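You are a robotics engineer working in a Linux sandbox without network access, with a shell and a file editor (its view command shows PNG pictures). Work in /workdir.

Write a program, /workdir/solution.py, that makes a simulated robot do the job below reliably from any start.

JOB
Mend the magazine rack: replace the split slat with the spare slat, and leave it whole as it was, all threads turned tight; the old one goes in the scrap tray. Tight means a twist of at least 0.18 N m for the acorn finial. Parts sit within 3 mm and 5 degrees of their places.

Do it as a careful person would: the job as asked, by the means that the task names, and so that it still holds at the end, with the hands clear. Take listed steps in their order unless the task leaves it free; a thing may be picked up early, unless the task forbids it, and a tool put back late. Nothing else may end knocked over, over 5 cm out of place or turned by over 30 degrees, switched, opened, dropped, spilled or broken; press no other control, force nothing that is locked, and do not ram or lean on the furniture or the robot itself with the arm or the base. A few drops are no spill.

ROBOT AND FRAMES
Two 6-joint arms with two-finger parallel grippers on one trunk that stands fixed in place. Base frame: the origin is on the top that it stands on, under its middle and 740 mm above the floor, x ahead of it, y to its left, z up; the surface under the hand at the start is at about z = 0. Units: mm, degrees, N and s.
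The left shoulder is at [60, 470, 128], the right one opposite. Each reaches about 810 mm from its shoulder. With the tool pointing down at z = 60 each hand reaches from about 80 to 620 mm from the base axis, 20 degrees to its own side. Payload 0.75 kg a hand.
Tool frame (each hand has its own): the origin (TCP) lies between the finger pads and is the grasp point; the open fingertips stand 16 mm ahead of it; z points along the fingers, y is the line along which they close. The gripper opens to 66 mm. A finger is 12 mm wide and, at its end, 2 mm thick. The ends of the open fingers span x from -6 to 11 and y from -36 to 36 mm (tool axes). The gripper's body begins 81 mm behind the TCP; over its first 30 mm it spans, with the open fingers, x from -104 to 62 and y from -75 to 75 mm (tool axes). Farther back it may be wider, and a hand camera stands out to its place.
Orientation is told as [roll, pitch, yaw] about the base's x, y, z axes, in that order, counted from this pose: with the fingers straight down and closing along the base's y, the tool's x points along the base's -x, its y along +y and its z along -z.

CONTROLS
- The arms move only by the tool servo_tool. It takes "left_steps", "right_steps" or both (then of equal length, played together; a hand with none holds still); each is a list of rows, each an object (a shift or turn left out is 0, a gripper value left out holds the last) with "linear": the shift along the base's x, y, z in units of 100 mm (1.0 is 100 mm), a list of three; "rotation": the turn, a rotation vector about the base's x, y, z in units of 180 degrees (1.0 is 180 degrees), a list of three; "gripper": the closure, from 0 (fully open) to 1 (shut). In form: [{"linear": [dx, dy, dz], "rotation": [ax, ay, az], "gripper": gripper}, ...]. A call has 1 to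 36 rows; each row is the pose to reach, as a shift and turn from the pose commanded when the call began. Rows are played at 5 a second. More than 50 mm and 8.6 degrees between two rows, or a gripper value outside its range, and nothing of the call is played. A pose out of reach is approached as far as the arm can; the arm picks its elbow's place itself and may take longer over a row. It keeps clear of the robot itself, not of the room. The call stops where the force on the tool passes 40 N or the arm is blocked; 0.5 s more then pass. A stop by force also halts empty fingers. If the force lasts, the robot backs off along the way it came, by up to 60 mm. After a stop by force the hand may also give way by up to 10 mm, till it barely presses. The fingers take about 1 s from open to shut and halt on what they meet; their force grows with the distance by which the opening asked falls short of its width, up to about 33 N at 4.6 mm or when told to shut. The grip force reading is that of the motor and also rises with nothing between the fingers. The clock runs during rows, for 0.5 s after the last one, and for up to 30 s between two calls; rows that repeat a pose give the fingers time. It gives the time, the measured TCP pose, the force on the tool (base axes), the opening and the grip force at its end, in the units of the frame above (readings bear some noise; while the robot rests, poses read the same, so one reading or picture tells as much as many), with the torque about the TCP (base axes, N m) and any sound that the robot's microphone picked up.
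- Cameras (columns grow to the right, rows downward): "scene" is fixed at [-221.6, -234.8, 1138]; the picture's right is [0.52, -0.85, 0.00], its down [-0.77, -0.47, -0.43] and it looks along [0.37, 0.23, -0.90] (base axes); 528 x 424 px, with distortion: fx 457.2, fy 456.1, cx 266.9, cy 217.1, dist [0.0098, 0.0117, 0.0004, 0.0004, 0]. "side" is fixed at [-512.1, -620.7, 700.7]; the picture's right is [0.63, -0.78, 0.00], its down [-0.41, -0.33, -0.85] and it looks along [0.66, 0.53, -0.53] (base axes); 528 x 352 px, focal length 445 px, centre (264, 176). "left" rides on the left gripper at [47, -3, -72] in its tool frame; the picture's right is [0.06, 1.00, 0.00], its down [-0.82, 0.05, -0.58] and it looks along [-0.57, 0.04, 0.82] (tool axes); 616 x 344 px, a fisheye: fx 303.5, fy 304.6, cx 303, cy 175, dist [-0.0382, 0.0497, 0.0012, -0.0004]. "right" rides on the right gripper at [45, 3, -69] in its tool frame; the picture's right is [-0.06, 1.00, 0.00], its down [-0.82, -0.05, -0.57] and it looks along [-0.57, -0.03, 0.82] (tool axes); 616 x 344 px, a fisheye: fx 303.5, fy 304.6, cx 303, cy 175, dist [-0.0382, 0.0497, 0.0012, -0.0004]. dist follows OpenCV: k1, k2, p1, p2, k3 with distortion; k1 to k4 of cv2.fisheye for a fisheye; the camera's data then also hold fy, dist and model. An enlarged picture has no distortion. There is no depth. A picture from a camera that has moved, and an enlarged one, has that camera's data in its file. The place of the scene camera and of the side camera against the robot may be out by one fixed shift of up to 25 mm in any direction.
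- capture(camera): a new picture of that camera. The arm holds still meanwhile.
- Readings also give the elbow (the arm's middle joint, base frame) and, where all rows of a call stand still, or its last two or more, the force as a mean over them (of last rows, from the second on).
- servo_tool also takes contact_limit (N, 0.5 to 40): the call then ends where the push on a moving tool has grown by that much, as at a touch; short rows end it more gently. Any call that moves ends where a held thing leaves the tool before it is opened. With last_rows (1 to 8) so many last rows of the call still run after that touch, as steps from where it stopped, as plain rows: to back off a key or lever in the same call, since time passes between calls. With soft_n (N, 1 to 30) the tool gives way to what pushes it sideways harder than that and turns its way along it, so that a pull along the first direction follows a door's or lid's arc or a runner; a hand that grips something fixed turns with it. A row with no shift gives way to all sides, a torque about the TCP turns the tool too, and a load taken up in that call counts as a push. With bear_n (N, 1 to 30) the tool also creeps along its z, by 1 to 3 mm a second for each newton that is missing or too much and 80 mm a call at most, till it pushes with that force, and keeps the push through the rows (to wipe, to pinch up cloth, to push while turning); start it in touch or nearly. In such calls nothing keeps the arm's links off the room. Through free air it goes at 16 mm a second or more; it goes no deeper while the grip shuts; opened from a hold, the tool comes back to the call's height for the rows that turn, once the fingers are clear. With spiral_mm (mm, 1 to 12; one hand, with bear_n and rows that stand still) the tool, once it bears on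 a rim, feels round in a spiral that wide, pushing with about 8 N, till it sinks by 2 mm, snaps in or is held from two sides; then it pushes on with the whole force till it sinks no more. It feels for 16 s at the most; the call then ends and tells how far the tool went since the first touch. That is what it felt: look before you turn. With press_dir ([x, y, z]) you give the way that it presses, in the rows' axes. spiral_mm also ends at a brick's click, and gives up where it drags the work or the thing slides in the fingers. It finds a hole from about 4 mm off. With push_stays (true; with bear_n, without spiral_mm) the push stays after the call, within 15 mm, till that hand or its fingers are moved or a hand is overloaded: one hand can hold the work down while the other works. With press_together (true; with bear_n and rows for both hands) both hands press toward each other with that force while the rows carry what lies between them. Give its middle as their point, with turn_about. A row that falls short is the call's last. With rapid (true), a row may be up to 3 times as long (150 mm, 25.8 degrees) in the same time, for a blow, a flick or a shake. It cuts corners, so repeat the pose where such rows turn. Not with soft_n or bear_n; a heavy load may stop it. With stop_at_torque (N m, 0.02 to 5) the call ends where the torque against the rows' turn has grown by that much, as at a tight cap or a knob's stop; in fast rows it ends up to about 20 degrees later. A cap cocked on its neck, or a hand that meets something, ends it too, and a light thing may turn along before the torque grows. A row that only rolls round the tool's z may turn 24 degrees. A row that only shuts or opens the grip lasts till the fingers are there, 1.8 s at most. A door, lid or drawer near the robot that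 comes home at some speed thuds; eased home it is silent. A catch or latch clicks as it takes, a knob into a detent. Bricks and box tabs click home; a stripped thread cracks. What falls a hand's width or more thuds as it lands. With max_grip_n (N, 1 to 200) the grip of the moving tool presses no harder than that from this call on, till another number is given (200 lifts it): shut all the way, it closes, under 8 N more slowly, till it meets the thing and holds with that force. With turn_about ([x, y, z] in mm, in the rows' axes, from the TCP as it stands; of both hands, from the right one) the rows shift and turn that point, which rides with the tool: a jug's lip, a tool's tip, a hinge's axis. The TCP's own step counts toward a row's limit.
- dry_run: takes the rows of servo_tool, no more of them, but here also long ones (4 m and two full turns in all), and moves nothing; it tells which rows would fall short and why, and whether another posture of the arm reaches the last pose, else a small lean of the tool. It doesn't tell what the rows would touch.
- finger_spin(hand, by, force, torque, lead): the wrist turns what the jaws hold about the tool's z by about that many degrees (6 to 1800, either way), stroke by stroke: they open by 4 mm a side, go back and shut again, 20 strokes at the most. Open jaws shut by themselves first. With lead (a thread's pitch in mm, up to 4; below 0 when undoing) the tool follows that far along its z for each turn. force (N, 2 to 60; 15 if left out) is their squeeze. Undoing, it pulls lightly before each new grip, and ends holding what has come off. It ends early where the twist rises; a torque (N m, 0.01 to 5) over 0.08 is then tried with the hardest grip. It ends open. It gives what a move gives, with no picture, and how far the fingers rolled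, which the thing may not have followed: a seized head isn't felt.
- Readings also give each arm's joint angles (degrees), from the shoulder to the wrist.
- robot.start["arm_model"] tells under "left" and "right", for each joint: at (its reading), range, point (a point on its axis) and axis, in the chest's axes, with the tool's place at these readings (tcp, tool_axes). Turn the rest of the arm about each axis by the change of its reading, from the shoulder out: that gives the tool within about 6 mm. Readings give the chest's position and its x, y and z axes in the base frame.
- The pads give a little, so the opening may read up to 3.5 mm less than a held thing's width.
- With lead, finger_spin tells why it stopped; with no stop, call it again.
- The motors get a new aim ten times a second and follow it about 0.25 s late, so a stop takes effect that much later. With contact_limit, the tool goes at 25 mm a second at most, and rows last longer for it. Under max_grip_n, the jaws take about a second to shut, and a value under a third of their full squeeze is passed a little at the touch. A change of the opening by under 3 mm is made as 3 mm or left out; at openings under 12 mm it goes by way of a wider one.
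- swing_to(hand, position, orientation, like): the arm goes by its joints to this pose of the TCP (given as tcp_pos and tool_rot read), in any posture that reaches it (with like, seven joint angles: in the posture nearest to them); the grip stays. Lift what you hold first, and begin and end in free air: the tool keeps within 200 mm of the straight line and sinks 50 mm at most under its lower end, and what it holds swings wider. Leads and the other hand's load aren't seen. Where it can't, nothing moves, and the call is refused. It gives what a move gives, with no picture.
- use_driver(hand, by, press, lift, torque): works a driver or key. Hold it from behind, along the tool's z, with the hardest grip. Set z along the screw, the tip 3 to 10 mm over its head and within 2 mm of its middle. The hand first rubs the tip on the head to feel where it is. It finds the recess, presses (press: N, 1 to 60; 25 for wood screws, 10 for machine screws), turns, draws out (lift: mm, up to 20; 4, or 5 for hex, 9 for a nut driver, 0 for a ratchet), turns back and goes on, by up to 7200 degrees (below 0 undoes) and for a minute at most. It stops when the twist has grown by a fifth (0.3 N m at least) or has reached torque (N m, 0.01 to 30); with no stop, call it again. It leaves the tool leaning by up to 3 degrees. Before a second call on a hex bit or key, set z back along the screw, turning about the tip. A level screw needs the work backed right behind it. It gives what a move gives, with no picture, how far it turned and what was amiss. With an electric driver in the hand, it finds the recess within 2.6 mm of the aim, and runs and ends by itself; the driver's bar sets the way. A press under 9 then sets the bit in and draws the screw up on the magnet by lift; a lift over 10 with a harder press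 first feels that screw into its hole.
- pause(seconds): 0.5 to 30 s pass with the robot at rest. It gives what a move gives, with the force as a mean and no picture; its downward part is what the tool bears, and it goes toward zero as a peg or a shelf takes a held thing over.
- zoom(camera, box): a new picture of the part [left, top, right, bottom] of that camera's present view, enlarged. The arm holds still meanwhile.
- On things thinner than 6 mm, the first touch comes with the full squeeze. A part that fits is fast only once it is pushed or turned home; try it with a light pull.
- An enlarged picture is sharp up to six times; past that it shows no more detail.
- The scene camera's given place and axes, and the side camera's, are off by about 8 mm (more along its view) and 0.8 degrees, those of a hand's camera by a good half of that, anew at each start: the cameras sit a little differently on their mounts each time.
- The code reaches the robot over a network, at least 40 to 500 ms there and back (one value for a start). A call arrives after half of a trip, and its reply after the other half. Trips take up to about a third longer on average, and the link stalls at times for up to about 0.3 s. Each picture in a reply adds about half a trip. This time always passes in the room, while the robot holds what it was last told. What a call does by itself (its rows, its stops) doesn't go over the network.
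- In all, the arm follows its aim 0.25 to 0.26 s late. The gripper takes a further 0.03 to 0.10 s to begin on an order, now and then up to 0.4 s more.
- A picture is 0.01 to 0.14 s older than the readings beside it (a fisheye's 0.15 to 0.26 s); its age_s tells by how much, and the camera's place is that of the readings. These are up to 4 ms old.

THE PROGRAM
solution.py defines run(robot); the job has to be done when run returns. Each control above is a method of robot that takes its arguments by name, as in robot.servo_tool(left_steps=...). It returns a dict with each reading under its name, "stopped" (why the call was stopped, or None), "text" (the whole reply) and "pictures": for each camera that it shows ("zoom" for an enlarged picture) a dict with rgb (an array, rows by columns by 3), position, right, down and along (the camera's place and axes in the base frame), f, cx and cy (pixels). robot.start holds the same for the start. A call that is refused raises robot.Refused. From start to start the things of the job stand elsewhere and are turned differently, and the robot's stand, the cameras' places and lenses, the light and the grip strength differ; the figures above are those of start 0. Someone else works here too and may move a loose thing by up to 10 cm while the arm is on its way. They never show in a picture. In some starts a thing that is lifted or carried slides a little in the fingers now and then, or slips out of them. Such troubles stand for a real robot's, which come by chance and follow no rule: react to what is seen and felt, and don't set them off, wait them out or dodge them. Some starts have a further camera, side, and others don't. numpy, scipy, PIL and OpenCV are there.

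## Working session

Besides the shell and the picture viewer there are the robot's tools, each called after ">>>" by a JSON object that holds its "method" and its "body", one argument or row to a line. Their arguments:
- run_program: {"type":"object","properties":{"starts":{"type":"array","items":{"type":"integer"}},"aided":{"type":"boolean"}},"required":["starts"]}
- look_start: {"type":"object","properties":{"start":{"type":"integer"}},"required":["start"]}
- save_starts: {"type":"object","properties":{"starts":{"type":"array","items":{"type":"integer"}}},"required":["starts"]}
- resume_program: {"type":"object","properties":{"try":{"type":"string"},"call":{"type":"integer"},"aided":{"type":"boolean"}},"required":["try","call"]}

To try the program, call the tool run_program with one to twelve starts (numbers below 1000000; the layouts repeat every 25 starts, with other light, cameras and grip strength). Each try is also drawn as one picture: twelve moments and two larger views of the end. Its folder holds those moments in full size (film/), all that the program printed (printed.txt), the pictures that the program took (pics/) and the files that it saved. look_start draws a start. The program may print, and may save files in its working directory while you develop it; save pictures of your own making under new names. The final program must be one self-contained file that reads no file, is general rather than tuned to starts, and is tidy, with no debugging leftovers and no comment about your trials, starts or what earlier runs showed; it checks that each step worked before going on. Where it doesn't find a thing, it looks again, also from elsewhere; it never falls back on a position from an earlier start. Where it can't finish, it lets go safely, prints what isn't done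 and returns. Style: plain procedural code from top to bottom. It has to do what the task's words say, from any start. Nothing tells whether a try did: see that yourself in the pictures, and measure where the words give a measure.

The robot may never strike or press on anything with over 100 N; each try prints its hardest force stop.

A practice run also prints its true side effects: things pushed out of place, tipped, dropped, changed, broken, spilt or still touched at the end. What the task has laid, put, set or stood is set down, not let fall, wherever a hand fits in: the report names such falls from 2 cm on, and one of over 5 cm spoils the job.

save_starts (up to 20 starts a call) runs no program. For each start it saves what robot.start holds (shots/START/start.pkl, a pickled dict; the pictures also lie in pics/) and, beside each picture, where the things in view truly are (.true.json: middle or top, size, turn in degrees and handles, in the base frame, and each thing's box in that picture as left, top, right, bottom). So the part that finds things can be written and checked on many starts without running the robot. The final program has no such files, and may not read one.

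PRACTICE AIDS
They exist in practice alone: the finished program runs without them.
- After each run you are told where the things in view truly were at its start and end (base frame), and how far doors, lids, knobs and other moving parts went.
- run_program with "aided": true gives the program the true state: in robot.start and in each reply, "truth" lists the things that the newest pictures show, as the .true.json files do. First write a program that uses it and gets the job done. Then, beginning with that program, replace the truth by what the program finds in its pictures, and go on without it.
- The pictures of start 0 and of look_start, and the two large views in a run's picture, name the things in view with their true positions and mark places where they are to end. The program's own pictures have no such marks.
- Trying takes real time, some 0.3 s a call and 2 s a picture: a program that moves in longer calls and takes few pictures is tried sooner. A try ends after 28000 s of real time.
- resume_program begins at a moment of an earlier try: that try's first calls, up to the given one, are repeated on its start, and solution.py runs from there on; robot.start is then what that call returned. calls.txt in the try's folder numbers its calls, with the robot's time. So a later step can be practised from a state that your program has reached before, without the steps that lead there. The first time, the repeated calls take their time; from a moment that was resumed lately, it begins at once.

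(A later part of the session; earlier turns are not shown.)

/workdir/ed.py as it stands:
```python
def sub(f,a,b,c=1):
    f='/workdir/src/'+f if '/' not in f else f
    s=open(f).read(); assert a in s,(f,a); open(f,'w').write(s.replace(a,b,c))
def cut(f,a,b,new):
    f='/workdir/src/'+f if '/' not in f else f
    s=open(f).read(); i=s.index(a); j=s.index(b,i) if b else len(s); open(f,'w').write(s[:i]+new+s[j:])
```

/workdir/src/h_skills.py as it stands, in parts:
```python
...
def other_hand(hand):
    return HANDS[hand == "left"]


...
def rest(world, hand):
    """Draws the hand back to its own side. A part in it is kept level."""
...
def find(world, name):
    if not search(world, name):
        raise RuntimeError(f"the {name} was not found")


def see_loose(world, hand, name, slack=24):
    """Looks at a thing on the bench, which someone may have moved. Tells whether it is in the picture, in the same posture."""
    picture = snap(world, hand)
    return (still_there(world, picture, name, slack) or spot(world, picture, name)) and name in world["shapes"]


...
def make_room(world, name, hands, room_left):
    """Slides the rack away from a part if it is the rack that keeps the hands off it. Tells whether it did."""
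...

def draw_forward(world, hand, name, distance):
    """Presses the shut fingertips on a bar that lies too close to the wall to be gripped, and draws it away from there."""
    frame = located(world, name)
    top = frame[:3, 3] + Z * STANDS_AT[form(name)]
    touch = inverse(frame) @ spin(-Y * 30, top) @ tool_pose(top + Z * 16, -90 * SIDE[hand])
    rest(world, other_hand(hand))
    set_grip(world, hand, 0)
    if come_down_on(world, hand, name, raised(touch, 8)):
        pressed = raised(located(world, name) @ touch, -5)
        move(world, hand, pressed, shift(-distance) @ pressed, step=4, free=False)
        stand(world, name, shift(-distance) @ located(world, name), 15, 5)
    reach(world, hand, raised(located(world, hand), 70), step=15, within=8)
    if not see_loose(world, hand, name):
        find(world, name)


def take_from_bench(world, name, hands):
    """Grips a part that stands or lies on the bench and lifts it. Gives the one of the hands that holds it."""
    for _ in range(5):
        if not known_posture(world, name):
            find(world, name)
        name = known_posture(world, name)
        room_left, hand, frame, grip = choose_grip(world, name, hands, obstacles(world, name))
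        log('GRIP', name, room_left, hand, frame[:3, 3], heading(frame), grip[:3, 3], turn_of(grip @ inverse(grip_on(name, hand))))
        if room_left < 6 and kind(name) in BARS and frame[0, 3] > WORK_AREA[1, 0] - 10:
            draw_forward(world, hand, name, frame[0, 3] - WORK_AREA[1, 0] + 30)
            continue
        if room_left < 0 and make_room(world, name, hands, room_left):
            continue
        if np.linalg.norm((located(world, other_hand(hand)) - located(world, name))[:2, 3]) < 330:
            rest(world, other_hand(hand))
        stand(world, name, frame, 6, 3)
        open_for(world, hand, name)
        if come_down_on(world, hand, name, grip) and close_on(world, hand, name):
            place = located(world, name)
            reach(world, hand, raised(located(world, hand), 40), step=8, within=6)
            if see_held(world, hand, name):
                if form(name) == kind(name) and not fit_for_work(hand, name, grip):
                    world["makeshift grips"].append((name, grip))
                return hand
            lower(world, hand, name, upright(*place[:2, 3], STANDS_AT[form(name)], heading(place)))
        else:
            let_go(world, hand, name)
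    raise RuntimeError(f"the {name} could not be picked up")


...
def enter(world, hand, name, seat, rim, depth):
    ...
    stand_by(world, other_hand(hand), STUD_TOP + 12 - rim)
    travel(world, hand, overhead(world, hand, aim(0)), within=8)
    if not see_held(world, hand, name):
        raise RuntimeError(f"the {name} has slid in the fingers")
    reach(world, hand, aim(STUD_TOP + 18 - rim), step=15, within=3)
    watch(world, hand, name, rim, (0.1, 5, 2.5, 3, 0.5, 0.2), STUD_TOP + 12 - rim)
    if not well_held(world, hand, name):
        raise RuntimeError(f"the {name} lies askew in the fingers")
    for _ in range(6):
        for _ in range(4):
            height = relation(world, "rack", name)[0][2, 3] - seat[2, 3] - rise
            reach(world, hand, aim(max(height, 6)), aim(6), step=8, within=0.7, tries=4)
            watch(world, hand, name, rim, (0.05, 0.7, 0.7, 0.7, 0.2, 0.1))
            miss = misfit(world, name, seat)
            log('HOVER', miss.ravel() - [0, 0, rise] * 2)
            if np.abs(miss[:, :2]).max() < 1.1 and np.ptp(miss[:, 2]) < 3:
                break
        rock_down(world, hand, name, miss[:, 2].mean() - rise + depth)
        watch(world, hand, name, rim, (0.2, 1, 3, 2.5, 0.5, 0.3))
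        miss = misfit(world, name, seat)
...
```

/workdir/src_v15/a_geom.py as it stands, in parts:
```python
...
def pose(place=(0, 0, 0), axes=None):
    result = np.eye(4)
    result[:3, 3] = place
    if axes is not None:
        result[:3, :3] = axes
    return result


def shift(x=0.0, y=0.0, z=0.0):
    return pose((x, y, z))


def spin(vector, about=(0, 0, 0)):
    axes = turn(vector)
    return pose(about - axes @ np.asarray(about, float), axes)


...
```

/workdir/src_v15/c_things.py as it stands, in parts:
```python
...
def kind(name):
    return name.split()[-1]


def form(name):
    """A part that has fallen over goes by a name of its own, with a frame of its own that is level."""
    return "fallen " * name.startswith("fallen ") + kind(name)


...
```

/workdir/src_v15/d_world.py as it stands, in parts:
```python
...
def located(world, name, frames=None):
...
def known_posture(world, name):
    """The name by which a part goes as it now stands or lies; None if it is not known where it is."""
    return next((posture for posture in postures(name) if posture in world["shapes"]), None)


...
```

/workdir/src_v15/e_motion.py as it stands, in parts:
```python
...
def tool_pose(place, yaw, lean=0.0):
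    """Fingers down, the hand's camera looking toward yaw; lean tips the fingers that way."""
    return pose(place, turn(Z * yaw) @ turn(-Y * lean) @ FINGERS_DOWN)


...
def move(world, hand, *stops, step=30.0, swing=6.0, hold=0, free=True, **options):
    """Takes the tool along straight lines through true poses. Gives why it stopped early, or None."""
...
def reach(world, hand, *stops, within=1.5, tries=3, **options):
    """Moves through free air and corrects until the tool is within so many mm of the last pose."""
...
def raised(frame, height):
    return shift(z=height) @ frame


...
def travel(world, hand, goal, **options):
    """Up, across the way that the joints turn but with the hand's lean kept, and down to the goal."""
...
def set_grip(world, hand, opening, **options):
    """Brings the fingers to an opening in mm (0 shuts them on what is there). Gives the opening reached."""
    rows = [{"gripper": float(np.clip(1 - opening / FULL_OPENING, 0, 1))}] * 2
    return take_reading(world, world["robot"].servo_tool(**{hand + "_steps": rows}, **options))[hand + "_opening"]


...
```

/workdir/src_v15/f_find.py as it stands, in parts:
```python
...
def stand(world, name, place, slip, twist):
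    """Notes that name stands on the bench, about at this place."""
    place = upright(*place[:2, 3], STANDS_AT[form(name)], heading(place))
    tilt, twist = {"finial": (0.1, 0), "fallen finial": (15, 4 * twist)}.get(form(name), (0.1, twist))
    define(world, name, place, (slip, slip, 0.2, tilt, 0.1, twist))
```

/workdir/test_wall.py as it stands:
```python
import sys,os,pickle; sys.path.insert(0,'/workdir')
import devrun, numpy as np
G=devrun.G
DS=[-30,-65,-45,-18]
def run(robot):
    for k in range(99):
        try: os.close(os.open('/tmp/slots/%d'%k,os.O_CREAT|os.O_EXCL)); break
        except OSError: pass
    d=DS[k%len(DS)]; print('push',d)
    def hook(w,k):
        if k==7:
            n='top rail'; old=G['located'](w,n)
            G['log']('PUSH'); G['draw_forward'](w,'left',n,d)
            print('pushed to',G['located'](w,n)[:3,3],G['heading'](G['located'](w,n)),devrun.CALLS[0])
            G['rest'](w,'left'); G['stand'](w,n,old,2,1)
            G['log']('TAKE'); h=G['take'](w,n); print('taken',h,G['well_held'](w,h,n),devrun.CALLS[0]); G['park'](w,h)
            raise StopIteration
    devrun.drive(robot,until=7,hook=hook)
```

```bash
cd /workdir && sed -n '/^PUSH/,$p' runs/053_start301/log.txt | cut -c1-210 | grep -v " rack share" | head -90
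```

```text
PUSH
mv 468 l [483.7 269.  127.8] err [-0.8  0.3  0.6] [0.  0.1 0.2] dq [ 0.1 -0.1  0.  -0.1  0.3  0.3] F [0.2, -0.1, 5.6] o 0.0  
  see 087 left camera f303 top rail share 0.81 n 25 step [-1.33 -0.2  -0.41 -0.02  0.08  0.08] sur 1.6 sd [0.28 3.39 0.84 0.19 0.19 0.25] 
   there top rail 0.0
mv 470 l [483.5 268.9  72.7] err [-0.5  0.4 -0.7] [0.2 0.1 0.2] dq [ 0.1  0.1 -0.  -0.2  0.3  0.4] F [-1.6, 0.1, 4.4] o 0.0  
  see 088 left camera f303 top rail share 0.75 n 34 step [ 0.67 -1.23  0.38 -0.03 -0.02  0.47] sur 1.2 sd [0.31 2.06 0.68 0.19 0.19 0.18] 
   there top rail 0.0
mv 471 l [483.9 267.7  37.8] err [-0.  -0.5 -0.1] [-0.1  0.   0.1] dq [ 0.1  0.1 -0.1  0.   0.   0.1] F [0.5, -1.0, 3.3] o 0.0  
  see 089 left camera f303 top rail share 0.51 n 18 step [ 0.67 -1.06  0.22 -0.02 -0.   -0.11] sur 0.9 sd [0.41 1.96 0.57 0.18 0.2  0.37] 
   there top rail 8.0
mv 476 l [529.5 266.7  24.8] err [ 1.4 -4.3  8. ] [-0.6 -1.  -0.6] dq [ 0.3 -0.8 -0.1  0.  -0.4 -0.2] F [-6.6, 4.4, 5.8] o 0.0  
mv 477 l [531.  262.5 102.7] err [-0.1 -0.  -4.2] [0.2 0.3 0. ] dq [ 0.   0.4  0.1 -0.2 -0.2  0.2] F [2.5, -1.3, -6.0] o 0.0  
  see 090 left camera f303 top rail share 0.76 n 22 step [ 1.03  0.04  0.07 -0.   -0.    2.19] sur 0.5 sd [ 0.64 15.07  0.71  0.19  0.19  0.68] 
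   there top rail 0.0
mv 483 l [250. 400. 340.] err [-4.1  0.4  3.5] [-0.4 -0.6 -0.5] dq [ 0.2 -0.9 -0.1  0.2  0.2 -0.3] F [5.8, -2.6, 4.7] o 0.0  
TAKE
GRIP top rail 17.16314697265625 left [491.74 268.97   8.  ] -0.07493313275338041 [ 0.  12.  10.5] [0. 0. 0.]
mv 489 l [491.8 281.  108.5] err [ 0.2  0.2 -0.9] [ 0.1 -0.1  0.1] dq [ 0.   0.   0.1 -0.1 -0.2  0.1] F [1.0, 1.0, 3.8] o 55.2  
  see 091 left camera f303 top rail share 0.30 n 20 step [14.01  0.34  0.05  0.   -0.02  1.91] sur 2.4 sd [0.36 6.08 0.86 0.19 0.19 0.32] REJECTED
   there top rail 138.0
mv 492 l [491.8 281.2 162.2] err [-0.5 -0.5 -1. ] [ 0.1 -0.  -0.6] dq [ 0.1  0.1  0.  -0.1  0.  -0.5] F [6.1, -2.9, -5.4] o 55.2  
mv 498 l [330. 330. 320.] err [-1.4  0.3  2.3] [-0.5 -0.4 -0.1] dq [-0.1 -0.5  0.1  0.3 -0.2 -0.2] F [8.0, -3.7, 6.3] o 66.0  
  see 093 left camera f303 leaflet share 0.00 n 0 step [0. 0. 0. 0. 0. 0.] sur 0.0 sd [1.63 1.24 1.46 0.17 0.16 0.27] REJECTED
mv 502 l [358.7 171.5 330. ] err [-1.2  0.6  0.3] [ 0.1  0.1 -0.3] dq [ 0.1 -0.1  0.1  0.   0.2 -0.2] F [-9.5, 9.9, -10.3] o 66.0  
  see 095 left camera f303 leaflet share 0.64 n 14 step [ 1.47  0.46 -0.33  0.02 -0.02  0.07] sur 1.3 sd [1.02 1.04 0.94 0.15 0.14 0.25] 
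mv 512 l [190. 400. 320.] err [-5.   3.   3.6] [-0.7 -1.   0.2] dq [ 0.3 -1.5 -0.  -0.2  0.3  0.5] F [3.5, -0.6, 4.0] o 66.0  
  see 097 left camera f303 leaflet share 0.00 n 0 step [0. 0. 0. 0. 0. 0.] sur 0.0 sd [1.26 1.17 1.57 0.17 0.17 0.25] REJECTED
  see 098 left camera f303 top rail share 0.70 n 73 step [ 0.05 -1.45 -0.33  0.01  0.03 -0.16] sur 0.3 sd [1.23 1.62 1.05 0.17 0.18 0.4 ] 
   place top rail [531.98 270.59] 1.837204320321891 share 0.7048740987000497 4.0 0.9900664029250804
GRIP top rail -4.562255859375 left [532.1  266.59   7.99] 1.837204320321891 [ 0.  95.  10.5] [0. 0. 0.]
mv 520 l [524.1 266.6 127.8] err [-0.1 -0.9 -0.1] [-0.3  0.1 -0.2] dq [-0.1 -0.   0.   0.6 -0.3 -0.5] F [0.7, 0.2, 4.1] o 0.0  
  see 099 left camera f303 top rail share 0.77 n 24 step [ 5.42 -1.41 -0.11 -0.05 -0.03  0.18] sur 3.3 sd [0.28 1.95 0.72 0.18 0.19 0.36] 
   there top rail 0.0
mv 522 l [528.5 265.4  72.8] err [ 1.2  0.7 -0.1] [ 0.3 -0.1  0.2] dq [ 0.   0.2 -0.2 -0.5  0.3  0.5] F [0.7, 0.3, 4.2] o 0.0  
  see 100 left camera f303 top rail share 0.72 n 35 step [ 1.82 -1.93  0.5  -0.05 -0.03  0.5 ] sur 2.1 sd [0.27 1.77 0.62 0.18 0.19 0.18] 
   there top rail 0.0
mv 523 l [530.1 263.5  37.8] err [ 0.5 -0.  -0.4] [-0.1 -0.1  0. ] dq [-0.   0.1  0.  -0.1 -0.2  0.1] F [0.3, -0.7, 5.0] o 0.0  
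  see 101 left camera f303 top rail share 0.54 n 19 step [ 0.9  -1.21  0.32 -0.03 -0.01  0.07] sur 1.2 sd [0.36 1.88 0.51 0.17 0.19 0.37] 
   there top rail 0.0
mv 528 l [478.9 262.4  24.8] err [ 4.6 -0.   7.4] [-0.3 -0.8  0.1] dq [-0.3 -0.5 -0.6  0.1  0.3 -0.5] F [8.3, -6.3, 1.2] o 0.0  
mv 530 l [483.5 262.3 102.3] err [-0.8 -1.2  0.4] [ 0.   0.1 -0.1] dq [ 0.2 -0.  -0.1  0.   0.2  0. ] F [2.7, -1.2, -6.5] o 0.0  
  see 102 left camera f303 top rail share 0.85 n 25 step [ 5.89  0.06 -0.02  0.   -0.    0.56] sur 0.4 sd [ 0.3  15.07  0.6   0.18  0.19  0.62] 
   there top rail 0.0
GRIP top rail 16.9306640625 left [492.73 262.74   8.  ] 2.8540128840389225 [ 0.  22.  10.5] [0. 0. 0.]
mv 537 l [491.6 284.7 108.5] err [ 0.9  0.4 -0.9] [ 0.1 -0.1  0. ] dq [-0.   0.1 -0.1 -0.1 -0.1 -0. ] F [-0.1, 0.4, 3.5] o 55.2  
  see 103 left camera f303 top rail share 0.47 n 33 step [ 0.93 -4.06 -0.04 -0.    0.   -0.4 ] sur 0.7 sd [0.27 1.83 0.72 0.18 0.19 0.22] 
   there top rail 2.0
mv 539 l [492.8 280.9  53.5] err [0.2 0.8 0.3] [-0.2 -0.1 -0.2] dq [-0.2 -0.1  0.2  0.3 -0.1 -0.5] F [0.6, 0.0, 4.6] o 55.2  
  see 104 left camera f303 top rail share 0.54 n 44 step [-0.39 -3.46 -1.05 -0.02  0.04  0.29] sur 1.7 sd [0.15 2.05 0.56 0.18 0.19 0.14] 
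   there top rail 0.0
mv 541 l [492.4 277.7  18.4] err [1. 2. 3.] [-0.1 -0.2  0.5] dq [-0.3 -0.4  0.1  0.   0.   0.2] F [-4.4, 2.7, 9.7] o 54.2  
mv 542 l [492.4 277.7  18.4] err [1.2 1.9 3. ] [-0.  -0.   0.6] dq [-0.3 -0.3 -0.2 -0.1  0.3  0.5] F [-17.1, 7.7, 12.7] o 53.8  
mv 543 l [492.4 277.7  18.4] err [1.5 1.8 3. ] [-0.2 -0.   0.6] dq [-0.3 -0.3 -0.1  0.2  0.3  0.3] F [-8.4, 6.3, 18.3] o 53.5  
mv 544 l [492.4 277.7  18.4] err [1.4 1.8 2.7] [-0.2 -0.2  0.6] dq [-0.3 -0.4  0.1  0.1 -0.   0.2] F [-3.7, 6.5, 22.7] o 53.3  
  see 105 left camera f303 top rail share 0.71 n 64 step [ 0.35 -1.99 -0.14 -0.09  0.02 -0.03] sur 1.0 sd [0.09 2.31 0.31 0.16 0.19 0.1 ] 
   there top rail 0.0
STOPPED call 299 stopped in row 1 (left hand): the force on the tool passed its limit at 40 N (the readings are from after the stop); the commanded pose is now the measured one
mv 547 l [493.2 278.2  61.8] err [ 5.5  3.7 14.7] [-0.9 -0.8  1. ] dq [-0.9 -1.1 -1.   0.5  1.1  0.2] F [3.6, -2.1, -7.9] o 31.2  
mv 548 l [493.2 278.2  61.8] err [ 5.7  5.2 13. ] [-0.6 -1.   1.3] dq [-0.9 -1.1 -0.7  0.1  0.6  0.5] F [3.4, -1.3, 2.2] o 31.2  
mv 549 l [493.2 278.2  61.8] err [ 5.7  5.3 12.8] [-0.6 -1.   1.3] dq [-0.9 -1.1 -0.7  0.1  0.6  0.5] F [4.3, -0.1, 2.2] o 31.2  
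mv 550 l [493.2 278.2  61.8] err [ 5.6  5.4 12.7] [-0.5 -0.9  1.3] dq [-0.9 -1.  -0.8  0.   0.7  0.6] F [-2.2, 0.9, 0.6] o 31.2  
  see 106 left camera f303 top rail share 0.74 n 60 step [ 0.43  0.27  0.32 -0.35  0.17  0.07] sur 1.4 sd [0.11 2.93 0.44 0.34 1.03 0.1 ] 
HELD True [-0.28 -0.17  0.19 -0.02  0.29  0.03]
mv 558 l [489.8 294.   91.8] err [ 6.5  6.7 15.9] [-0.9 -1.2  1.6] dq [-1.3 -1.2 -1.1  0.5  0.8  0.5] F [0.5, 0.9, 3.0] o 31.2  
mv 558 l [489.8 294.   91.8] err [ 6.1  8.2 11. ] [-0.4 -1.1  1.2] dq [-1.2 -0.9 -0.7  0.1  0.4  0. ] F [-2.3, 1.4, 2.9] o 31.2  
mv 560 l [489.8 294.   91.8] err [5.5 8.4 7.2] [-0.4 -0.8  1.2] dq [-1.3 -0.6 -0.3  0.2  0.1 -0. ] F [-3.2, 1.1, 1.2] o 31.2  
mv 560 l [489.8 294.   91.8] err [5.4 8.3 7. ] [-0.4 -0.7  1.3] dq [-1.3 -0.6 -0.4  0.2  0.2  0.1] F [-3.7, 0.3, 1.5] o 31.2  
  see 107 left camera f303 top rail share 0.80 n 65 step [ 0.24  0.24 -0.03 -0.03  0.14 -0.  ] sur 0.9 sd [0.1  2.75 0.34 0.28 1.02 0.08] 
HELD True [-0.52 -0.25  0.22 -0.03  0.32  0.02]
mv 563 l [489.8 293.8  35.8] err [4.3 8.1 8.3] [-0.7 -0.5  1.5] dq [-1.3 -1.  -0.   0.5  0.4 -0. ] F [0.7, -0.5, 2.9] o 31.2  
mv 564 l [489.8 293.8  35.8] err [4.8 8.  5.9] [-0.7 -0.5  1.5] dq [-1.3 -0.7 -0.   0.6  0.  -0.1] F [1.2, 0.3, 4.3] o 31.2  
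mv 565 l [489.8 293.8  35.8] err [-0.1  2.8  0.2] [ 0.4 -0.1  0.5] dq [-0.2 -0.2  0.3 -0.5 -0.2  0.5] F [1.2, 0.6, 2.7] o 31.2  
mv 566 l [489.8 293.8  35.8] err [-1.  -0.  -0.1] [-0.   0.3  0.1] dq [-0.  -0.   0.   0.1  0.2  0.1] F [-9.4, 3.0, -0.1] o 31.2  
mv 568 l [489.8 293.8  18.3] err [1.4 4.1 4.1] [-0.2 -0.   1.1] dq [-0.6 -0.5  0.1  0.1  0.3  0.5] F [0.1, -1.0, 3.9] o 31.2  
mv 568 l [491.1 297.9  22.4] err [ 0.2  1.2 -0.3] [-0.2 -0.   0.2] dq [-0.2 -0.   0.2  0.3 -0.2 -0.2] F [6.5, -3.0, 3.6] o 31.2  
mv 572 l [492.5 301.8  77.2] err [ 5.5  3.2 12.6] [-0.6 -1.1  0.9] dq [-0.7 -0.9 -1.   0.2  0.7  0.4] F [2.9, -1.9, -6.7] o 55.2  
mv 573 l [492.5 301.8  77.2] err [3.6 4.7 2. ] [-0.3 -0.2  1.1] dq [-0.8 -0.1 -0.3  0.2  0.   0.2] F [-5.0, 1.7, 0.8] o 55.2  
mv 574 l [492.5 301.8  77.2] err [1.4 1.2 0.9] [ 0.1 -0.1  0.2] dq [-0.1  0.  -0.3 -0.2  0.1  0.2] F [0.8, -0.1, 3.1] o 55.2  
  see 108 left camera f303 top rail share 0.53 n 40 step [ 0.17  0.27 -0.42  0.04  0.01 -0.23] sur 0.7 sd [0.21 1.82 0.62 0.18 0.19 0.17] 
   there top rail 2.0
```

```bash
cd /workdir && sed -n '/^PUSH/,$p' runs/053_start303/log.txt | cut -c1-210 | grep -v " rack share" | tail -50
```

```text
mv 536 l [250. 400. 340.] err [-2.9 -1.1  4.3] [-0.4 -1.4 -0.1] dq [ 0.7 -1.  -0.2 -0.2 -0.3  0.5] F [6.4, -2.9, 5.9] o 0.0  
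TAKE
GRIP top rail 17.6866455078125 left [491.32 268.31   8.  ] 0.2989721576925138 [ 0.  12.  10.5] [0. 0. 0.]
mv 543 l [491.3 280.3 108.5] err [ 0.6  1.  -0.6] [-0.   0.2 -0.3] dq [-0.2  0.2 -0.3  0.1  0.3 -0.5] F [1.2, -0.7, 4.6] o 55.2  
  see 109 left camera f303 top rail share 0.60 n 61 step [19.44 -3.53  0.29 -0.02 -0.05  0.82] sur 3.2 sd [0.2  1.77 0.72 0.19 0.19 0.17] 
   there top rail 2.0
mv 546 l [491.  281.9 162.1] err [ 2.9 -0.5 -0.3] [ 0.1 -0.2 -0.1] dq [ 0.   0.5 -0.7 -0.1  0.  -0.1] F [2.0, -1.5, -5.4] o 55.2  
GRIP top rail 1.50732421875 left [509.85 265.26   8.02] 1.1764653413193409 [ 0.  95.  10.5] [-20.  -0.  -0.]
mv 552 l [501.8 265.3 127.9] err [-0.8  1.3  1.1] [-0.3 -0.1  0.2] dq [-0.2 -0.4  0.3  0.2 -0.1  0. ] F [0.4, 0.5, 4.9] o 0.0  
  see 110 left camera f303 top rail share 0.89 n 28 step [ 1.1  -0.15 -0.05  0.01 -0.05 -0.02] sur 1.3 sd [0.28 2.04 0.7  0.19 0.19 0.24] 
   there top rail 0.0
mv 554 l [502.3 265.   72.9] err [ 1.1  1.  -2. ] [-0.2 -0.2  0.3] dq [-0.2  0.2  0.2 -0.3 -0.6  0.5] F [0.5, 0.1, 3.4] o 0.0  
mv 556 l [502.3 265.   72.9] err [ 0.2  1.5 -0.9] [ 0.2  0.  -0. ] dq [-0.1  0.   0.1 -0.1 -0.1 -0.1] F [1.5, -0.3, -6.7] o 0.0  
  see 111 left camera f303 top rail share 0.79 n 21 step [ 0.93 -0.   -0.05  0.   -0.01 -0.07] sur 0.8 sd [0.34 2.87 0.62 0.19 0.19 0.44] 
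   there top rail -70.0
mv 558 l [502.4 266.5 142. ] err [-0.4 -0.5  0.9] [-0.1  0.1 -0. ] dq [ 0.  -0.1 -0.1  0.3  0.2 -0.2] F [1.3, 0.4, -6.3] o 0.0  
Traceback (most recent call last):
  File "/workdir/devrun.py", line 80, in drive
    try: G['run'](P)
         ~~~~~~~~^^^
  File "/workdir/src/i_job.py", line 174, in run
    while steps and persist(world, *steps[0]):
                    ~~~~~~~^^^^^^^^^^^^^^^^^^
  File "/workdir/devrun.py", line 73, in g
    if hook: hook(world,k[0])
             ~~~~^^^^^^^^^^^^
  File "solution.py", line 16, in hook
    G['log']('TAKE'); h=G['take'](w,n); print('taken',h,G['well_held'](w,h,n),devrun.CALLS[0]); G['park'](w,h)
                        ~~~~~~~~~^^^^^
  File "/workdir/src/i_job.py", line 22, in take
    return take_from_bench(world, name, [hand] if kind(name) == "finial" else HANDS)
  File "/workdir/src/h_skills.py", line 291, in take_from_bench
    draw_forward(world, hand, name, frame[0, 3] - WORK_AREA[1, 0] + 30)
    ~~~~~~~~~~~~^^^^^^^^^^^^^^^^^^^^^^^^^^^^^^^^^^^^^^^^^^^^^^^^^^^^^^^
  File "/workdir/src/h_skills.py", line 278, in draw_forward
    if not see_loose(world, hand, name):
           ~~~~~~~~~^^^^^^^^^^^^^^^^^^^
  File "/workdir/src/h_skills.py", line 68, in see_loose
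    return (still_there(world, picture, name, slack) or spot(world, picture, name)) and name in world["shapes"]
            ~~~~~~~~~~~^^^^^^^^^^^^^^^^^^^^^^^^^^^^^
  File "/workdir/src/f_find.py", line 155, in still_there
    share = sight(world, picture, name, least=0.55 if kind(name) == "finial" else 0.35)
  File "/workdir/src/d_world.py", line 240, in sight
    solids = solids or shape_of(world, name)
                       ~~~~~~~~^^^^^^^^^^^^^
  File "/workdir/src/d_world.py", line 228, in shape_of
    return world["shapes"][name]
           ~~~~~~~~~~~~~~~^^^^^^
KeyError: 'top rail'
```

```bash
cd /workdir && for r in runs/04[1-9]_* ; do [ -f $r/log.txt ] && n=$(grep -c "force on the tool passed" $r/log.txt) && echo $r $n; done | head -30; ls -d runs/04[1-9]_* | wc -l; sed -n 100,200p src/f_find.py
```

```text
runs/048_start207 21
runs/048_start208 21
70
        return 0.0
    width, _, height = SHAPES[form(name)][0]["ends"].max((0, 1))
    frame = relation(world, "picture", name)[0]
    endless = block((-width, width), (-300, 300), (-height, height), BULK[form(name)]["stuff"], 0.6)
    edges = outline(picture, placed([endless], frame), in_the_way(world, name), 2.0)
    rim = edges["before"] != edges["behind"]
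    if rim.sum() < 20:
        return 0.0
    match = support(np.zeros(len(rim)), *edge_evidence(picture, edges, 4)[2:], 1.5)[0][rim]
    ys, slides = carry(inverse(frame), edges["points"][rim])[:, 1], np.arange(-140, 141, 2.0)
    length = (SHAPES[form(name)][0] if form(name) == "fallen slat" else BULK[form(name)])["ends"][..., 1].max()
    scores = (np.abs(ys - slides[:, None]) < length) @ (match - 0.3) - 0.04 * np.abs(slides)
    return slides[scores.argmax()]


def tried_at(world, picture, image, name, place):
    """Supposes that name is about at this place. Gives the share of its outline that shows, and what is then known."""
    shape = rack_solids(world["fitted"]) if name == "rack" else SHAPES[form(name)]
    least = max(LEAST_SHARE[kind(name)], 0.35)
    if name in world["frames"] and kind(name) in BARS and place[:3, 1] @ located(world, name)[:3, 1] < 0:
        place = place @ spin(Z * 180)
    for _ in range(2):
        trial = copied(world)
        stand(trial, name, place, 25 if name == "rack" else 12, 2.5)
        share = sight(trial, picture, name, shape, least=least - 0.1, spacing=4.0)
        slide = slid_along(trial, picture, name)
        place = located(trial, name) @ shift(y=slide)
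        log('   place', name, place[:2, 3], heading(place), 'share', share, slide, contrast(trial, picture, image, name))
        if not share or abs(slide) < 8:
            break
    trial["shapes"][name] = shape
    good = share >= least and abs(slide) < 12 and contrast(trial, picture, image, name) > LEAST_CONTRAST[kind(name)]
    return share * good, trial


def spot(world, picture, name):
    """Searches the whole newest picture for name, which stands or lies somewhere on the bench."""
    names = postures(name)
    for posture in names:
        world["shapes"].pop(posture, None)
    image = likeness(world, picture, names[0])
    for place in likely_places(world, picture, image, names[0]):
        share, best = tried_at(world, picture, image, names[0], place)
        for fallen in names[1:]:
            trials = [tried_at(world, picture, image, fallen, place @ spin(Z * yaw))
                      for yaw in (range(0, 360, 30) if kind(name) == "finial" else [0])]
            share, best = max([(share * 1.1, best)] + trials, key=lambda trial: trial[0])
        if share:
            world.update(best)
            return True
    return False


def still_there(world, picture, name, slack=24):
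    """Whether the newest picture shows name about where it was; its place is then improved."""
    share = sight(world, picture, name, least=0.55 if kind(name) == "finial" else 0.35)
    log('   there', name, slid_along(world, picture, name))
    return share > 0 and abs(slid_along(world, picture, name)) < slack


def stand(world, name, place, slip, twist):
    """Notes that name stands on the bench, about at this place."""
    place = upright(*place[:2, 3], STANDS_AT[form(name)], heading(place))
    tilt, twist = {"finial": (0.1, 0), "fallen finial": (15, 4 * twist)}.get(form(name), (0.1, twist))
    define(world, name, place, (slip, slip, 0.2, tilt, 0.1, twist))
```

```bash
cd /workdir && python3 - <<'EOF'
from ed import *
cut('h_skills.py','def draw_forward','def take_from_bench','''def draw_forward(world, hand, name):
    """Presses the shut fingertips on a bar that lies too close to the wall to be gripped, and draws it away from there."""
    touch = shift(z=STANDS_AT[form(name)]) @ spin(-Y * 30) @ tool_pose(Z * 16, -90 * SIDE[hand])
    set_grip(world, hand, 0)
    travel(world, hand, raised(pose(located(world, name)[:3, 3]) @ touch, 90), within=5)
    if see_loose(world, hand, name):
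        place = located(world, name)
        pressed, away = raised(pose(place[:3, 3]) @ touch, -5), shift(WORK_AREA[1, 0] - 30 - place[0, 3])
        reach(world, hand, raised(pressed, 13), step=12, within=2)
        move(world, hand, pressed, away @ pressed, step=4, free=False)
        reach(world, hand, raised(away @ pressed, 80), step=15, within=8)
        stand(world, name, away @ place, 15, 5)
        see_loose(world, hand, name)


''')
sub('h_skills.py','''        if room_left < 6 and kind(name) in BARS and frame[0, 3] > WORK_AREA[1, 0] - 10:
            draw_forward(world, hand, name, frame[0, 3] - WORK_AREA[1, 0] + 30)
            continue
        if room_left < 0 and make_room(world, name, hands, room_left):
            continue
        if np.linalg.norm((located(world, other_hand(hand)) - located(world, name))[:2, 3]) < 330:
            rest(world, other_hand(hand))
''','''        if np.linalg.norm((located(world, other_hand(hand)) - located(world, name))[:2, 3]) < 330:
            rest(world, other_hand(hand))
        if room_left < 6 and kind(name) in BARS and frame[0, 3] > WORK_AREA[1, 0] - 10:
            draw_forward(world, hand, name)
            continue
        if room_left < 0 and make_room(world, name, hands, room_left):
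            continue
''')
sub('h_skills.py','''    for _ in range(5):
        if not known_posture(world, name):
            find(world, name)
        name = known_posture''','''    for _ in range(6):
        if not known_posture(world, name):
            find(world, name)
        name = known_posture''')
sub('/workdir/test_wall.py',"G['draw_forward'](w,'left',n,d)","G['WORK_AREA'][1,0]=520-d; G['draw_forward'](w,'left',n); G['WORK_AREA'][1,0]=510")
sub('/workdir/test_wall.py',"DS=[-30,-65,-45,-18]","DS=[-25,-50,-35,-18]")
sub('/workdir/test_wall.py',"print('pushed to',","n in w['shapes'] or G['find'](w,n)\n            print('pushed to',")
EOF
rm -rf /tmp/slots/*; cp test_wall.py solution.py; cat test_wall.py
```

```text
import sys,os,pickle; sys.path.insert(0,'/workdir')
import devrun, numpy as np
G=devrun.G
DS=[-25,-50,-35,-18]
def run(robot):
    for k in range(99):
        try: os.close(os.open('/tmp/slots/%d'%k,os.O_CREAT|os.O_EXCL)); break
        except OSError: pass
    d=DS[k%len(DS)]; print('push',d)
    def hook(w,k):
        if k==7:
            n='top rail'; old=G['located'](w,n)
            G['log']('PUSH'); G['WORK_AREA'][1,0]=520-d; G['draw_forward'](w,'left',n); G['WORK_AREA'][1,0]=510
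            n in w['shapes'] or G['find'](w,n)
            print('pushed to',G['located'](w,n)[:3,3],G['heading'](G['located'](w,n)),devrun.CALLS[0])
            G['rest'](w,'left'); G['stand'](w,n,old,2,1)
            G['log']('TAKE'); h=G['take'](w,n); print('taken',h,G['well_held'](w,h,n),devrun.CALLS[0]); G['park'](w,h)
            raise StopIteration
    devrun.drive(robot,until=7,hook=hook)
```

>>> {"method": "run_program", "body": {
  "starts": [303,304,305,306],
  "aided": true
}}

```text
start 303: the program ran to its end; ended at 569 s after 316 calls; force stops 0; side effects: wr frame was pushed out of place; picture: runs/054_start303/film.png
truly, at the start (base frame, mm): ash slat middle [78.0, -50.0, 56.0], turned -90.0 degrees; ash slat middle [78.0, -50.0, 81.0], turned -90.0 degrees; spare slat middle [122.0, -317.0, 12.0], turned -175.0 degrees; ash slat middle [78.0, -50.0, 131.0], turned -90.0 degrees; ash slat middle [78.0, -50.0, 156.0], turned -90.0 degrees; ash slat middle [78.0, -50.0, 181.0], turned -90.0 degrees; top rail middle [78.0, -50.0, 204.0], turned -90.0 degrees; acorn finial middle [78.0, 86.0, 231.0], turned -90.0 degrees; acorn finial middle [78.0, -186.0, 231.0], turned -90.0 degrees; split slat middle [78.0, -50.0, 106.0], turned -90.0 degrees; scrap top [130.0, 260.0, 4.0], turned -90.0 degrees; leaflet middle [458.0, -313.0, 133.0], turned -94.0 degrees; magazine rack middle [141.0, -50.0, 125.0], turned -90.0 degrees; carpenter pencil middle [539.0, 457.0, 4.0], turned -84.0 degrees; scrap tray middle [130.0, 260.0, 18.0], turned -90.0 degrees
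truly, at the end (base frame, mm): ash slat middle [201.0, -14.0, 56.0], turned -94.0 degrees; ash slat middle [201.0, -14.0, 81.0], turned -94.0 degrees; spare slat middle [308.0, -357.0, 12.0], turned 90.0 degrees; ash slat middle [201.0, -14.0, 131.0], turned -94.0 degrees; ash slat middle [201.0, -14.0, 156.0], turned -94.0 degrees; ash slat middle [201.0, -15.0, 181.0], turned -94.0 degrees; top rail middle [491.0, 280.0, 8.0], turned -90.0 degrees; acorn finial middle [401.0, 265.0, 19.0], turned 146.0 degrees; acorn finial middle [256.0, -273.0, 19.0], turned 8.0 degrees; split slat middle [201.0, -14.0, 106.0], turned -94.0 degrees; scrap top [130.0, 260.0, 4.0], turned -90.0 degrees; carpenter pencil middle [546.0, 458.0, 4.0], turned -79.0 degrees; leaflet middle [458.0, -313.0, 133.0], turned -94.0 degrees; scrap tray middle [130.0, 260.0, 18.0], turned -90.0 degrees; magazine rack middle [264.0, -19.0, 125.0], turned -94.0 degrees
push -35
pushed to [527.47 266.52   7.99] 0.7682990187211529 274
taken left True 308
until 6 call 316

start 304: the program ran to its end; ended at 559 s after 297 calls; force stops 0; side effects: wr frame was pushed out of place; picture: runs/054_start304/film.png
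truly, at the start (base frame, mm): ash slat middle [78.0, -100.0, 56.0], turned -90.0 degrees; ash slat middle [78.0, -100.0, 81.0], turned -90.0 degrees; spare slat middle [75.0, -330.0, 12.0], turned -169.0 degrees; ash slat middle [78.0, -100.0, 131.0], turned -90.0 degrees; ash slat middle [78.0, -100.0, 156.0], turned -90.0 degrees; top rail middle [78.0, -100.0, 204.0], turned -90.0 degrees; acorn finial middle [78.0, 36.0, 231.0], turned -90.0 degrees; acorn finial middle [78.0, -236.0, 231.0], turned -90.0 degrees; split slat middle [78.0, -100.0, 106.0], turned -90.0 degrees; scrap top [130.0, 210.0, 4.0], turned -90.0 degrees; leaflet middle [475.0, -359.0, 133.0], turned -93.0 degrees; magazine rack middle [141.0, -100.0, 125.0], turned -90.0 degrees; carpenter pencil middle [539.0, 407.0, 4.0], turned -84.0 degrees
truly, at the end (base frame, mm): ash slat middle [188.0, -36.0, 56.0], turned -89.0 degrees; ash slat middle [188.0, -36.0, 81.0], turned -89.0 degrees; spare slat middle [332.0, -363.0, 12.0], turned 89.0 degrees; ash slat middle [188.0, -36.0, 131.0], turned -89.0 degrees; ash slat middle [188.0, -35.0, 156.0], turned -89.0 degrees; ash slat middle [188.0, -35.0, 181.0], turned -89.0 degrees; top rail middle [488.0, 274.0, 8.0], turned -90.0 degrees; acorn finial middle [398.0, 255.0, 19.0], turned 153.0 degrees; acorn finial middle [280.0, -282.0, 19.0], turned 23.0 degrees; split slat middle [188.0, -36.0, 106.0], turned -89.0 degrees; scrap top [130.0, 210.0, 4.0], turned -90.0 degrees; carpenter pencil middle [559.0, 407.0, 4.0], turned -88.0 degrees; leaflet middle [475.0, -359.0, 133.0], turned -93.0 degrees; scrap tray middle [130.0, 210.0, 18.0], turned -90.0 degrees; magazine rack middle [251.0, -35.0, 125.0], turned -89.0 degrees
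push -50
pushed to [542.41 266.83   8.  ] 1.9508156758901278 257
taken left True 289
until 6 call 297

start 305: the program ran to its end; ended at 531 s after 284 calls; force stops 0; side effects: wr frame was pushed out of place; picture: runs/054_start305/film.png
truly, at the start (base frame, mm): ash slat middle [128.0, -100.0, 56.0], turned -90.0 degrees; ash slat middle [128.0, -100.0, 81.0], turned -90.0 degrees; spare slat middle [261.0, -442.0, 12.0], turned 71.0 degrees; ash slat middle [128.0, -100.0, 131.0], turned -90.0 degrees; ash slat middle [128.0, -100.0, 156.0], turned -90.0 degrees; ash slat middle [128.0, -100.0, 181.0], turned -90.0 degrees; top rail middle [128.0, -100.0, 204.0], turned -90.0 degrees; acorn finial middle [128.0, 36.0, 231.0], turned -90.0 degrees; acorn finial middle [128.0, -236.0, 231.0], turned -90.0 degrees; split slat middle [128.0, -100.0, 106.0], turned -90.0 degrees; scrap top [180.0, 210.0, 4.0], turned -90.0 degrees; leaflet middle [484.0, -344.0, 133.0], turned -82.0 degrees; magazine rack middle [191.0, -100.0, 125.0], turned -90.0 degrees
truly, at the end (base frame, mm): ash slat middle [190.0, -21.0, 56.0], turned -91.0 degrees; ash slat middle [190.0, -21.0, 81.0], turned -91.0 degrees; spare slat middle [261.0, -442.0, 12.0], turned 71.0 degrees; ash slat middle [190.0, -21.0, 131.0], turned -91.0 degrees; ash slat middle [190.0, -21.0, 156.0], turned -91.0 degrees; ash slat middle [190.0, -21.0, 181.0], turned -91.0 degrees; top rail middle [498.0, 271.0, 8.0], turned -90.0 degrees; acorn finial middle [406.0, 254.0, 19.0], turned 153.0 degrees; acorn finial middle [254.0, -284.0, 19.0], turned 5.0 degrees; split slat middle [190.0, -21.0, 106.0], turned -91.0 degrees; scrap top [180.0, 210.0, 4.0], turned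 -90.0 degrees; carpenter pencil middle [589.0, 407.0, 4.0], turned -84.0 degrees; scrap tray middle [180.0, 210.0, 18.0], turned -90.0 degrees; leaflet middle [484.0, -344.0, 133.0], turned -82.0 degrees; magazine rack middle [253.0, -22.0, 125.0], turned -91.0 degrees
push -18
pushed to [510.65 268.13   7.99] 0.3358831788635798 251
taken left True 276
until 6 call 284

start 306: the program ran to its end; ended at 593 s after 293 calls; force stops 0; side effects: wr frame was pushed out of place; picture: runs/054_start306/film.png
truly, at the start (base frame, mm): ash slat middle [78.0, -50.0, 56.0], turned -90.0 degrees; ash slat middle [78.0, -50.0, 81.0], turned -90.0 degrees; spare slat middle [82.0, -309.0, 12.0], turned -167.0 degrees; ash slat middle [78.0, -50.0, 131.0], turned -90.0 degrees; ash slat middle [78.0, -50.0, 156.0], turned -90.0 degrees; ash slat middle [78.0, -50.0, 181.0], turned -90.0 degrees; top rail middle [78.0, -50.0, 204.0], turned -90.0 degrees; acorn finial middle [78.0, 86.0, 231.0], turned -90.0 degrees; acorn finial middle [78.0, -186.0, 231.0], turned -90.0 degrees; split slat middle [78.0, -50.0, 106.0], turned -90.0 degrees; scrap top [130.0, 260.0, 4.0], turned -90.0 degrees; leaflet middle [459.0, -442.0, 133.0], turned -84.0 degrees; magazine rack middle [141.0, -50.0, 125.0], turned -90.0 degrees; carpenter pencil middle [539.0, 457.0, 4.0], turned -84.0 degrees; scrap tray middle [130.0, 260.0, 18.0], turned -90.0 degrees
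truly, at the end (base frame, mm): ash slat middle [199.0, -15.0, 56.0], turned -90.0 degrees; ash slat middle [199.0, -15.0, 81.0], turned -90.0 degrees; spare slat middle [297.0, -361.0, 12.0], turned 89.0 degrees; ash slat middle [199.0, -15.0, 131.0], turned -90.0 degrees; ash slat middle [199.0, -15.0, 156.0], turned -90.0 degrees; ash slat middle [199.0, -15.0, 181.0], turned -90.0 degrees; top rail middle [487.0, 267.0, 8.0], turned -90.0 degrees; acorn finial middle [397.0, 257.0, 19.0], turned 151.0 degrees; acorn finial middle [246.0, -269.0, 19.0], turned 21.0 degrees; split slat middle [199.0, -15.0, 106.0], turned -90.0 degrees; scrap top [130.0, 260.0, 4.0], turned -90.0 degrees; carpenter pencil middle [539.0, 457.0, 4.0], turned -84.0 degrees; leaflet middle [459.0, -442.0, 133.0], turned -84.0 degrees; magazine rack middle [262.0, -15.0, 125.0], turned -90.0 degrees; scrap tray middle [130.0, 260.0, 18.0], turned -90.0 degrees
push -25
pushed to [514.91 270.93   7.98] 0.9254000349029982 259
taken left True 285
until 6 call 293
```

```bash
cd /workdir && sed -n 150,330p src/d_world.py; grep -n 'world\["shapes"\]\[' src/*.py
```

```text
def take_reading(world, reading):
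    """Takes in a reply. The play of an arm that has moved is no longer what it was."""
    world["reading"] = reading
    for hand in HANDS:
        told = np.array(reading[hand + "_joint angles"])[JOINTS]
        angles = angles_for(world, hand, read_pose(reading, hand), told)
        angles = told if angles is None else angles
        travel = np.abs(angles - world["angles"].get(hand, angles)).max()
        world["angles"][hand] = angles
        if travel > 0.01:
            kept = 0.93 * np.exp(-travel / 25)
            play = nudged(np.eye(4), kept * offset(np.eye(4), world["frames"][hand + " play"]))
            force_onto(world, hand + " play", play, np.full(6, kept), PLAY * np.sqrt(1 - kept ** 2))
    return reading


def new_world(robot):
    start = robot.start
    world = {"robot": robot, "models": start["arm_model"], "chest": (0, 0, round(start["chest position"][2])),
             "frames": {}, "parent": {}, "cover": np.zeros((0, 0)), "angles": {}, "shapes": {}, "stated": {},
             "seats": dict(SEATS), "fitted": set(SEATS), "rack's way": [], "lens": {}, "command": {}, "lag": {},
             "sure": {}, "gripped": {}, "barred": [], "makeshift grips": []}
    take_reading(world, start)
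    for hand in HANDS:
        define(world, hand + " joints", np.zeros(6), (0.8, 0.6, 0.6, 2.5, 1.8, 3.0))
        define(world, hand + " base", np.eye(4), (6, 6, 3, 0.4, 0.4, 0.1))
        define(world, hand + " tool", np.eye(4), (1.2, 1.0, 1.2, 0.3, 0.3, 0.3))
        define(world, hand + " play", np.eye(4), PLAY)
        world["command"][hand] = read_pose(start, hand)
        world["lag"][hand] = USUAL_LAG.copy()
        world["sure"][hand] = False
    for camera, picture in start["pictures"].items():
        world["lens"][camera] = picture
        if camera in HANDS:
            world["stated"][camera] = inverse(read_pose(start, camera)) @ stated_pose(picture)
            define(world, camera + " camera", world["stated"][camera], (5, 4, 6, 0.5, 0.5, 0.5), camera)
        else:
            world["stated"][camera] = stated_pose(picture)
            define(world, camera + " camera", stated_pose(picture), (12, 12, 18, 0.8, 0.8, 0.8))
    return world


# ---------------------------------------------------------------- looking

# What one picture cannot tell: at best, and of a bar that is seen end on from the hand that holds it.
BLUR, END_ON_BLUR = (0.15, 0.15, 0.15, 0.05, 0.05, 0.05), (0.15, 1.0, 1.0, 1.0, 1.0, 0.08)


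def viewed(world, camera, picture):
    """Hangs the picture's own frame (an enlarged one is turned) on its camera."""
    stated = world["stated"][camera]
    if camera in HANDS:
        stated = read_pose(world["reading"], camera) @ stated
    turned = (inverse(stated) @ stated_pose(picture))[:3, :3]
    enlarged = "model" not in picture and picture["f"] > 1.05 * world["lens"][camera]["f"]
    define(world, "picture", pose(axes=turned if enlarged else None), (0.1, 0.1, 0.2, 0.05, 0.05, 0.05), camera + " camera")
    return picture


def snap(world, camera, points=None, margin=15):
    """A new picture; enlarged to the given points (base frame) where that gains detail."""
    lens = world["lens"][camera]
    rows, columns = lens["rgb"].shape[:2]
    if points is not None:
        pixels = project(lens, carry(inverse(located(world, camera + " camera")), points))
        low = np.clip(pixels.min(0) - margin, 0, [columns - 60, rows - 60])
        high = np.clip(pixels.max(0) + margin, low + 60, [columns, rows])
        if np.max(high - low) < 0.6 * columns:
            box = [int(value) for value in (*low, *high)]
            return viewed(world, camera, world["robot"].zoom(camera=camera, box=box)["pictures"]["zoom"])
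    return viewed(world, camera, world["robot"].capture(camera=camera)["pictures"][camera])


def shape_of(world, name):
    if name in HANDS:
        return finger_solids(world["reading"][name + "_opening"])
    return world["shapes"][name]


def in_the_way(world, name):
    """The solids of all but name, in the axes of the newest picture."""
    back = inverse(located(world, "picture"))
    return [part for other in (*HANDS, *world["shapes"]) if other != name
            for part in placed(shape_of(world, other), back @ located(world, other))]


def sight(world, picture, name, solids=None, hidden_by=(), least=0.35, spacing=6.0):
    """Finds name in the newest picture and learns from it. Gives the share of its outline that was found."""
    solids = solids or shape_of(world, name)
    guess, slopes = relation(world, "picture", name)
    end_on = kind(name) in BARS and world["parent"]["picture"] == f"{world['parent'][name]} camera"
    expected = slopes @ world["cover"] @ slopes.T + np.diag(np.square(END_ON_BLUR if end_on else BLUR))
    found = fit(picture, solids, guess, np.linalg.cholesky(expected), placed(hidden_by, guess) + in_the_way(world, name), spacing)
    step = offset(guess, found["pose"])
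    surprise = np.sqrt(step @ np.linalg.solve(expected, step))
    good = found["share"] >= least and found["count"] >= 8 and surprise < 6
    TRACE(world, picture, name, found, step, surprise, good)
    if good:
        learn(world, slopes, expected, step, found["cover"])
    return found["share"] if good else 0.0


def copied(world):
    return {**world, **{key: world[key].copy() for key in ("frames", "parent", "cover", "shapes")}}


def sight_anew(world, picture, name, doubts, least):
    """Like sight; if name shows poorly, it may have moved by several times the doubts, and the best fit counts."""
    trials = []
    for amount in (0, 4, 12):
        trial = copied(world)
        loosen(trial, name, np.minimum(amount * np.array(doubts), (25, 25, 12, 10, 3, 6)))
        trials.append((sight(trial, picture, name, least=least) * (1 - 0.01 * amount), trial))
        if trials[-1][0] > least + 0.12:
            break
    share, trial = max(trials, key=lambda entry: entry[0])
    if share:
        world.update(trial)
    return share > 0


def sight_fingers(world, picture, hand):
    fingers = shape_of(world, hand)
    return sight(world, picture, hand, fingers[:2], fingers[2:], least=0.74, spacing=3.0)
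src/d_world.py:228:    return world["shapes"][name]
src/h_skills.py:99:    world["shapes"]["rack"] = rack_solids(world["fitted"])
src/h_skills.py:154:    covers = placed(world["shapes"]["rack"], rack) + [
src/h_skills.py:327:    world["shapes"][name] = SLAT
src/h_skills.py:354:    world["shapes"][name] = FINIAL
src/h_skills.py:416:    world["shapes"][name] = SHAPES[form(name)]
src/h_skills.py:428:    gaps = np.min([room(world["shapes"]["rack"], grips @ shift(z=-back), fingers) for back in (0, 20)], 0)
```

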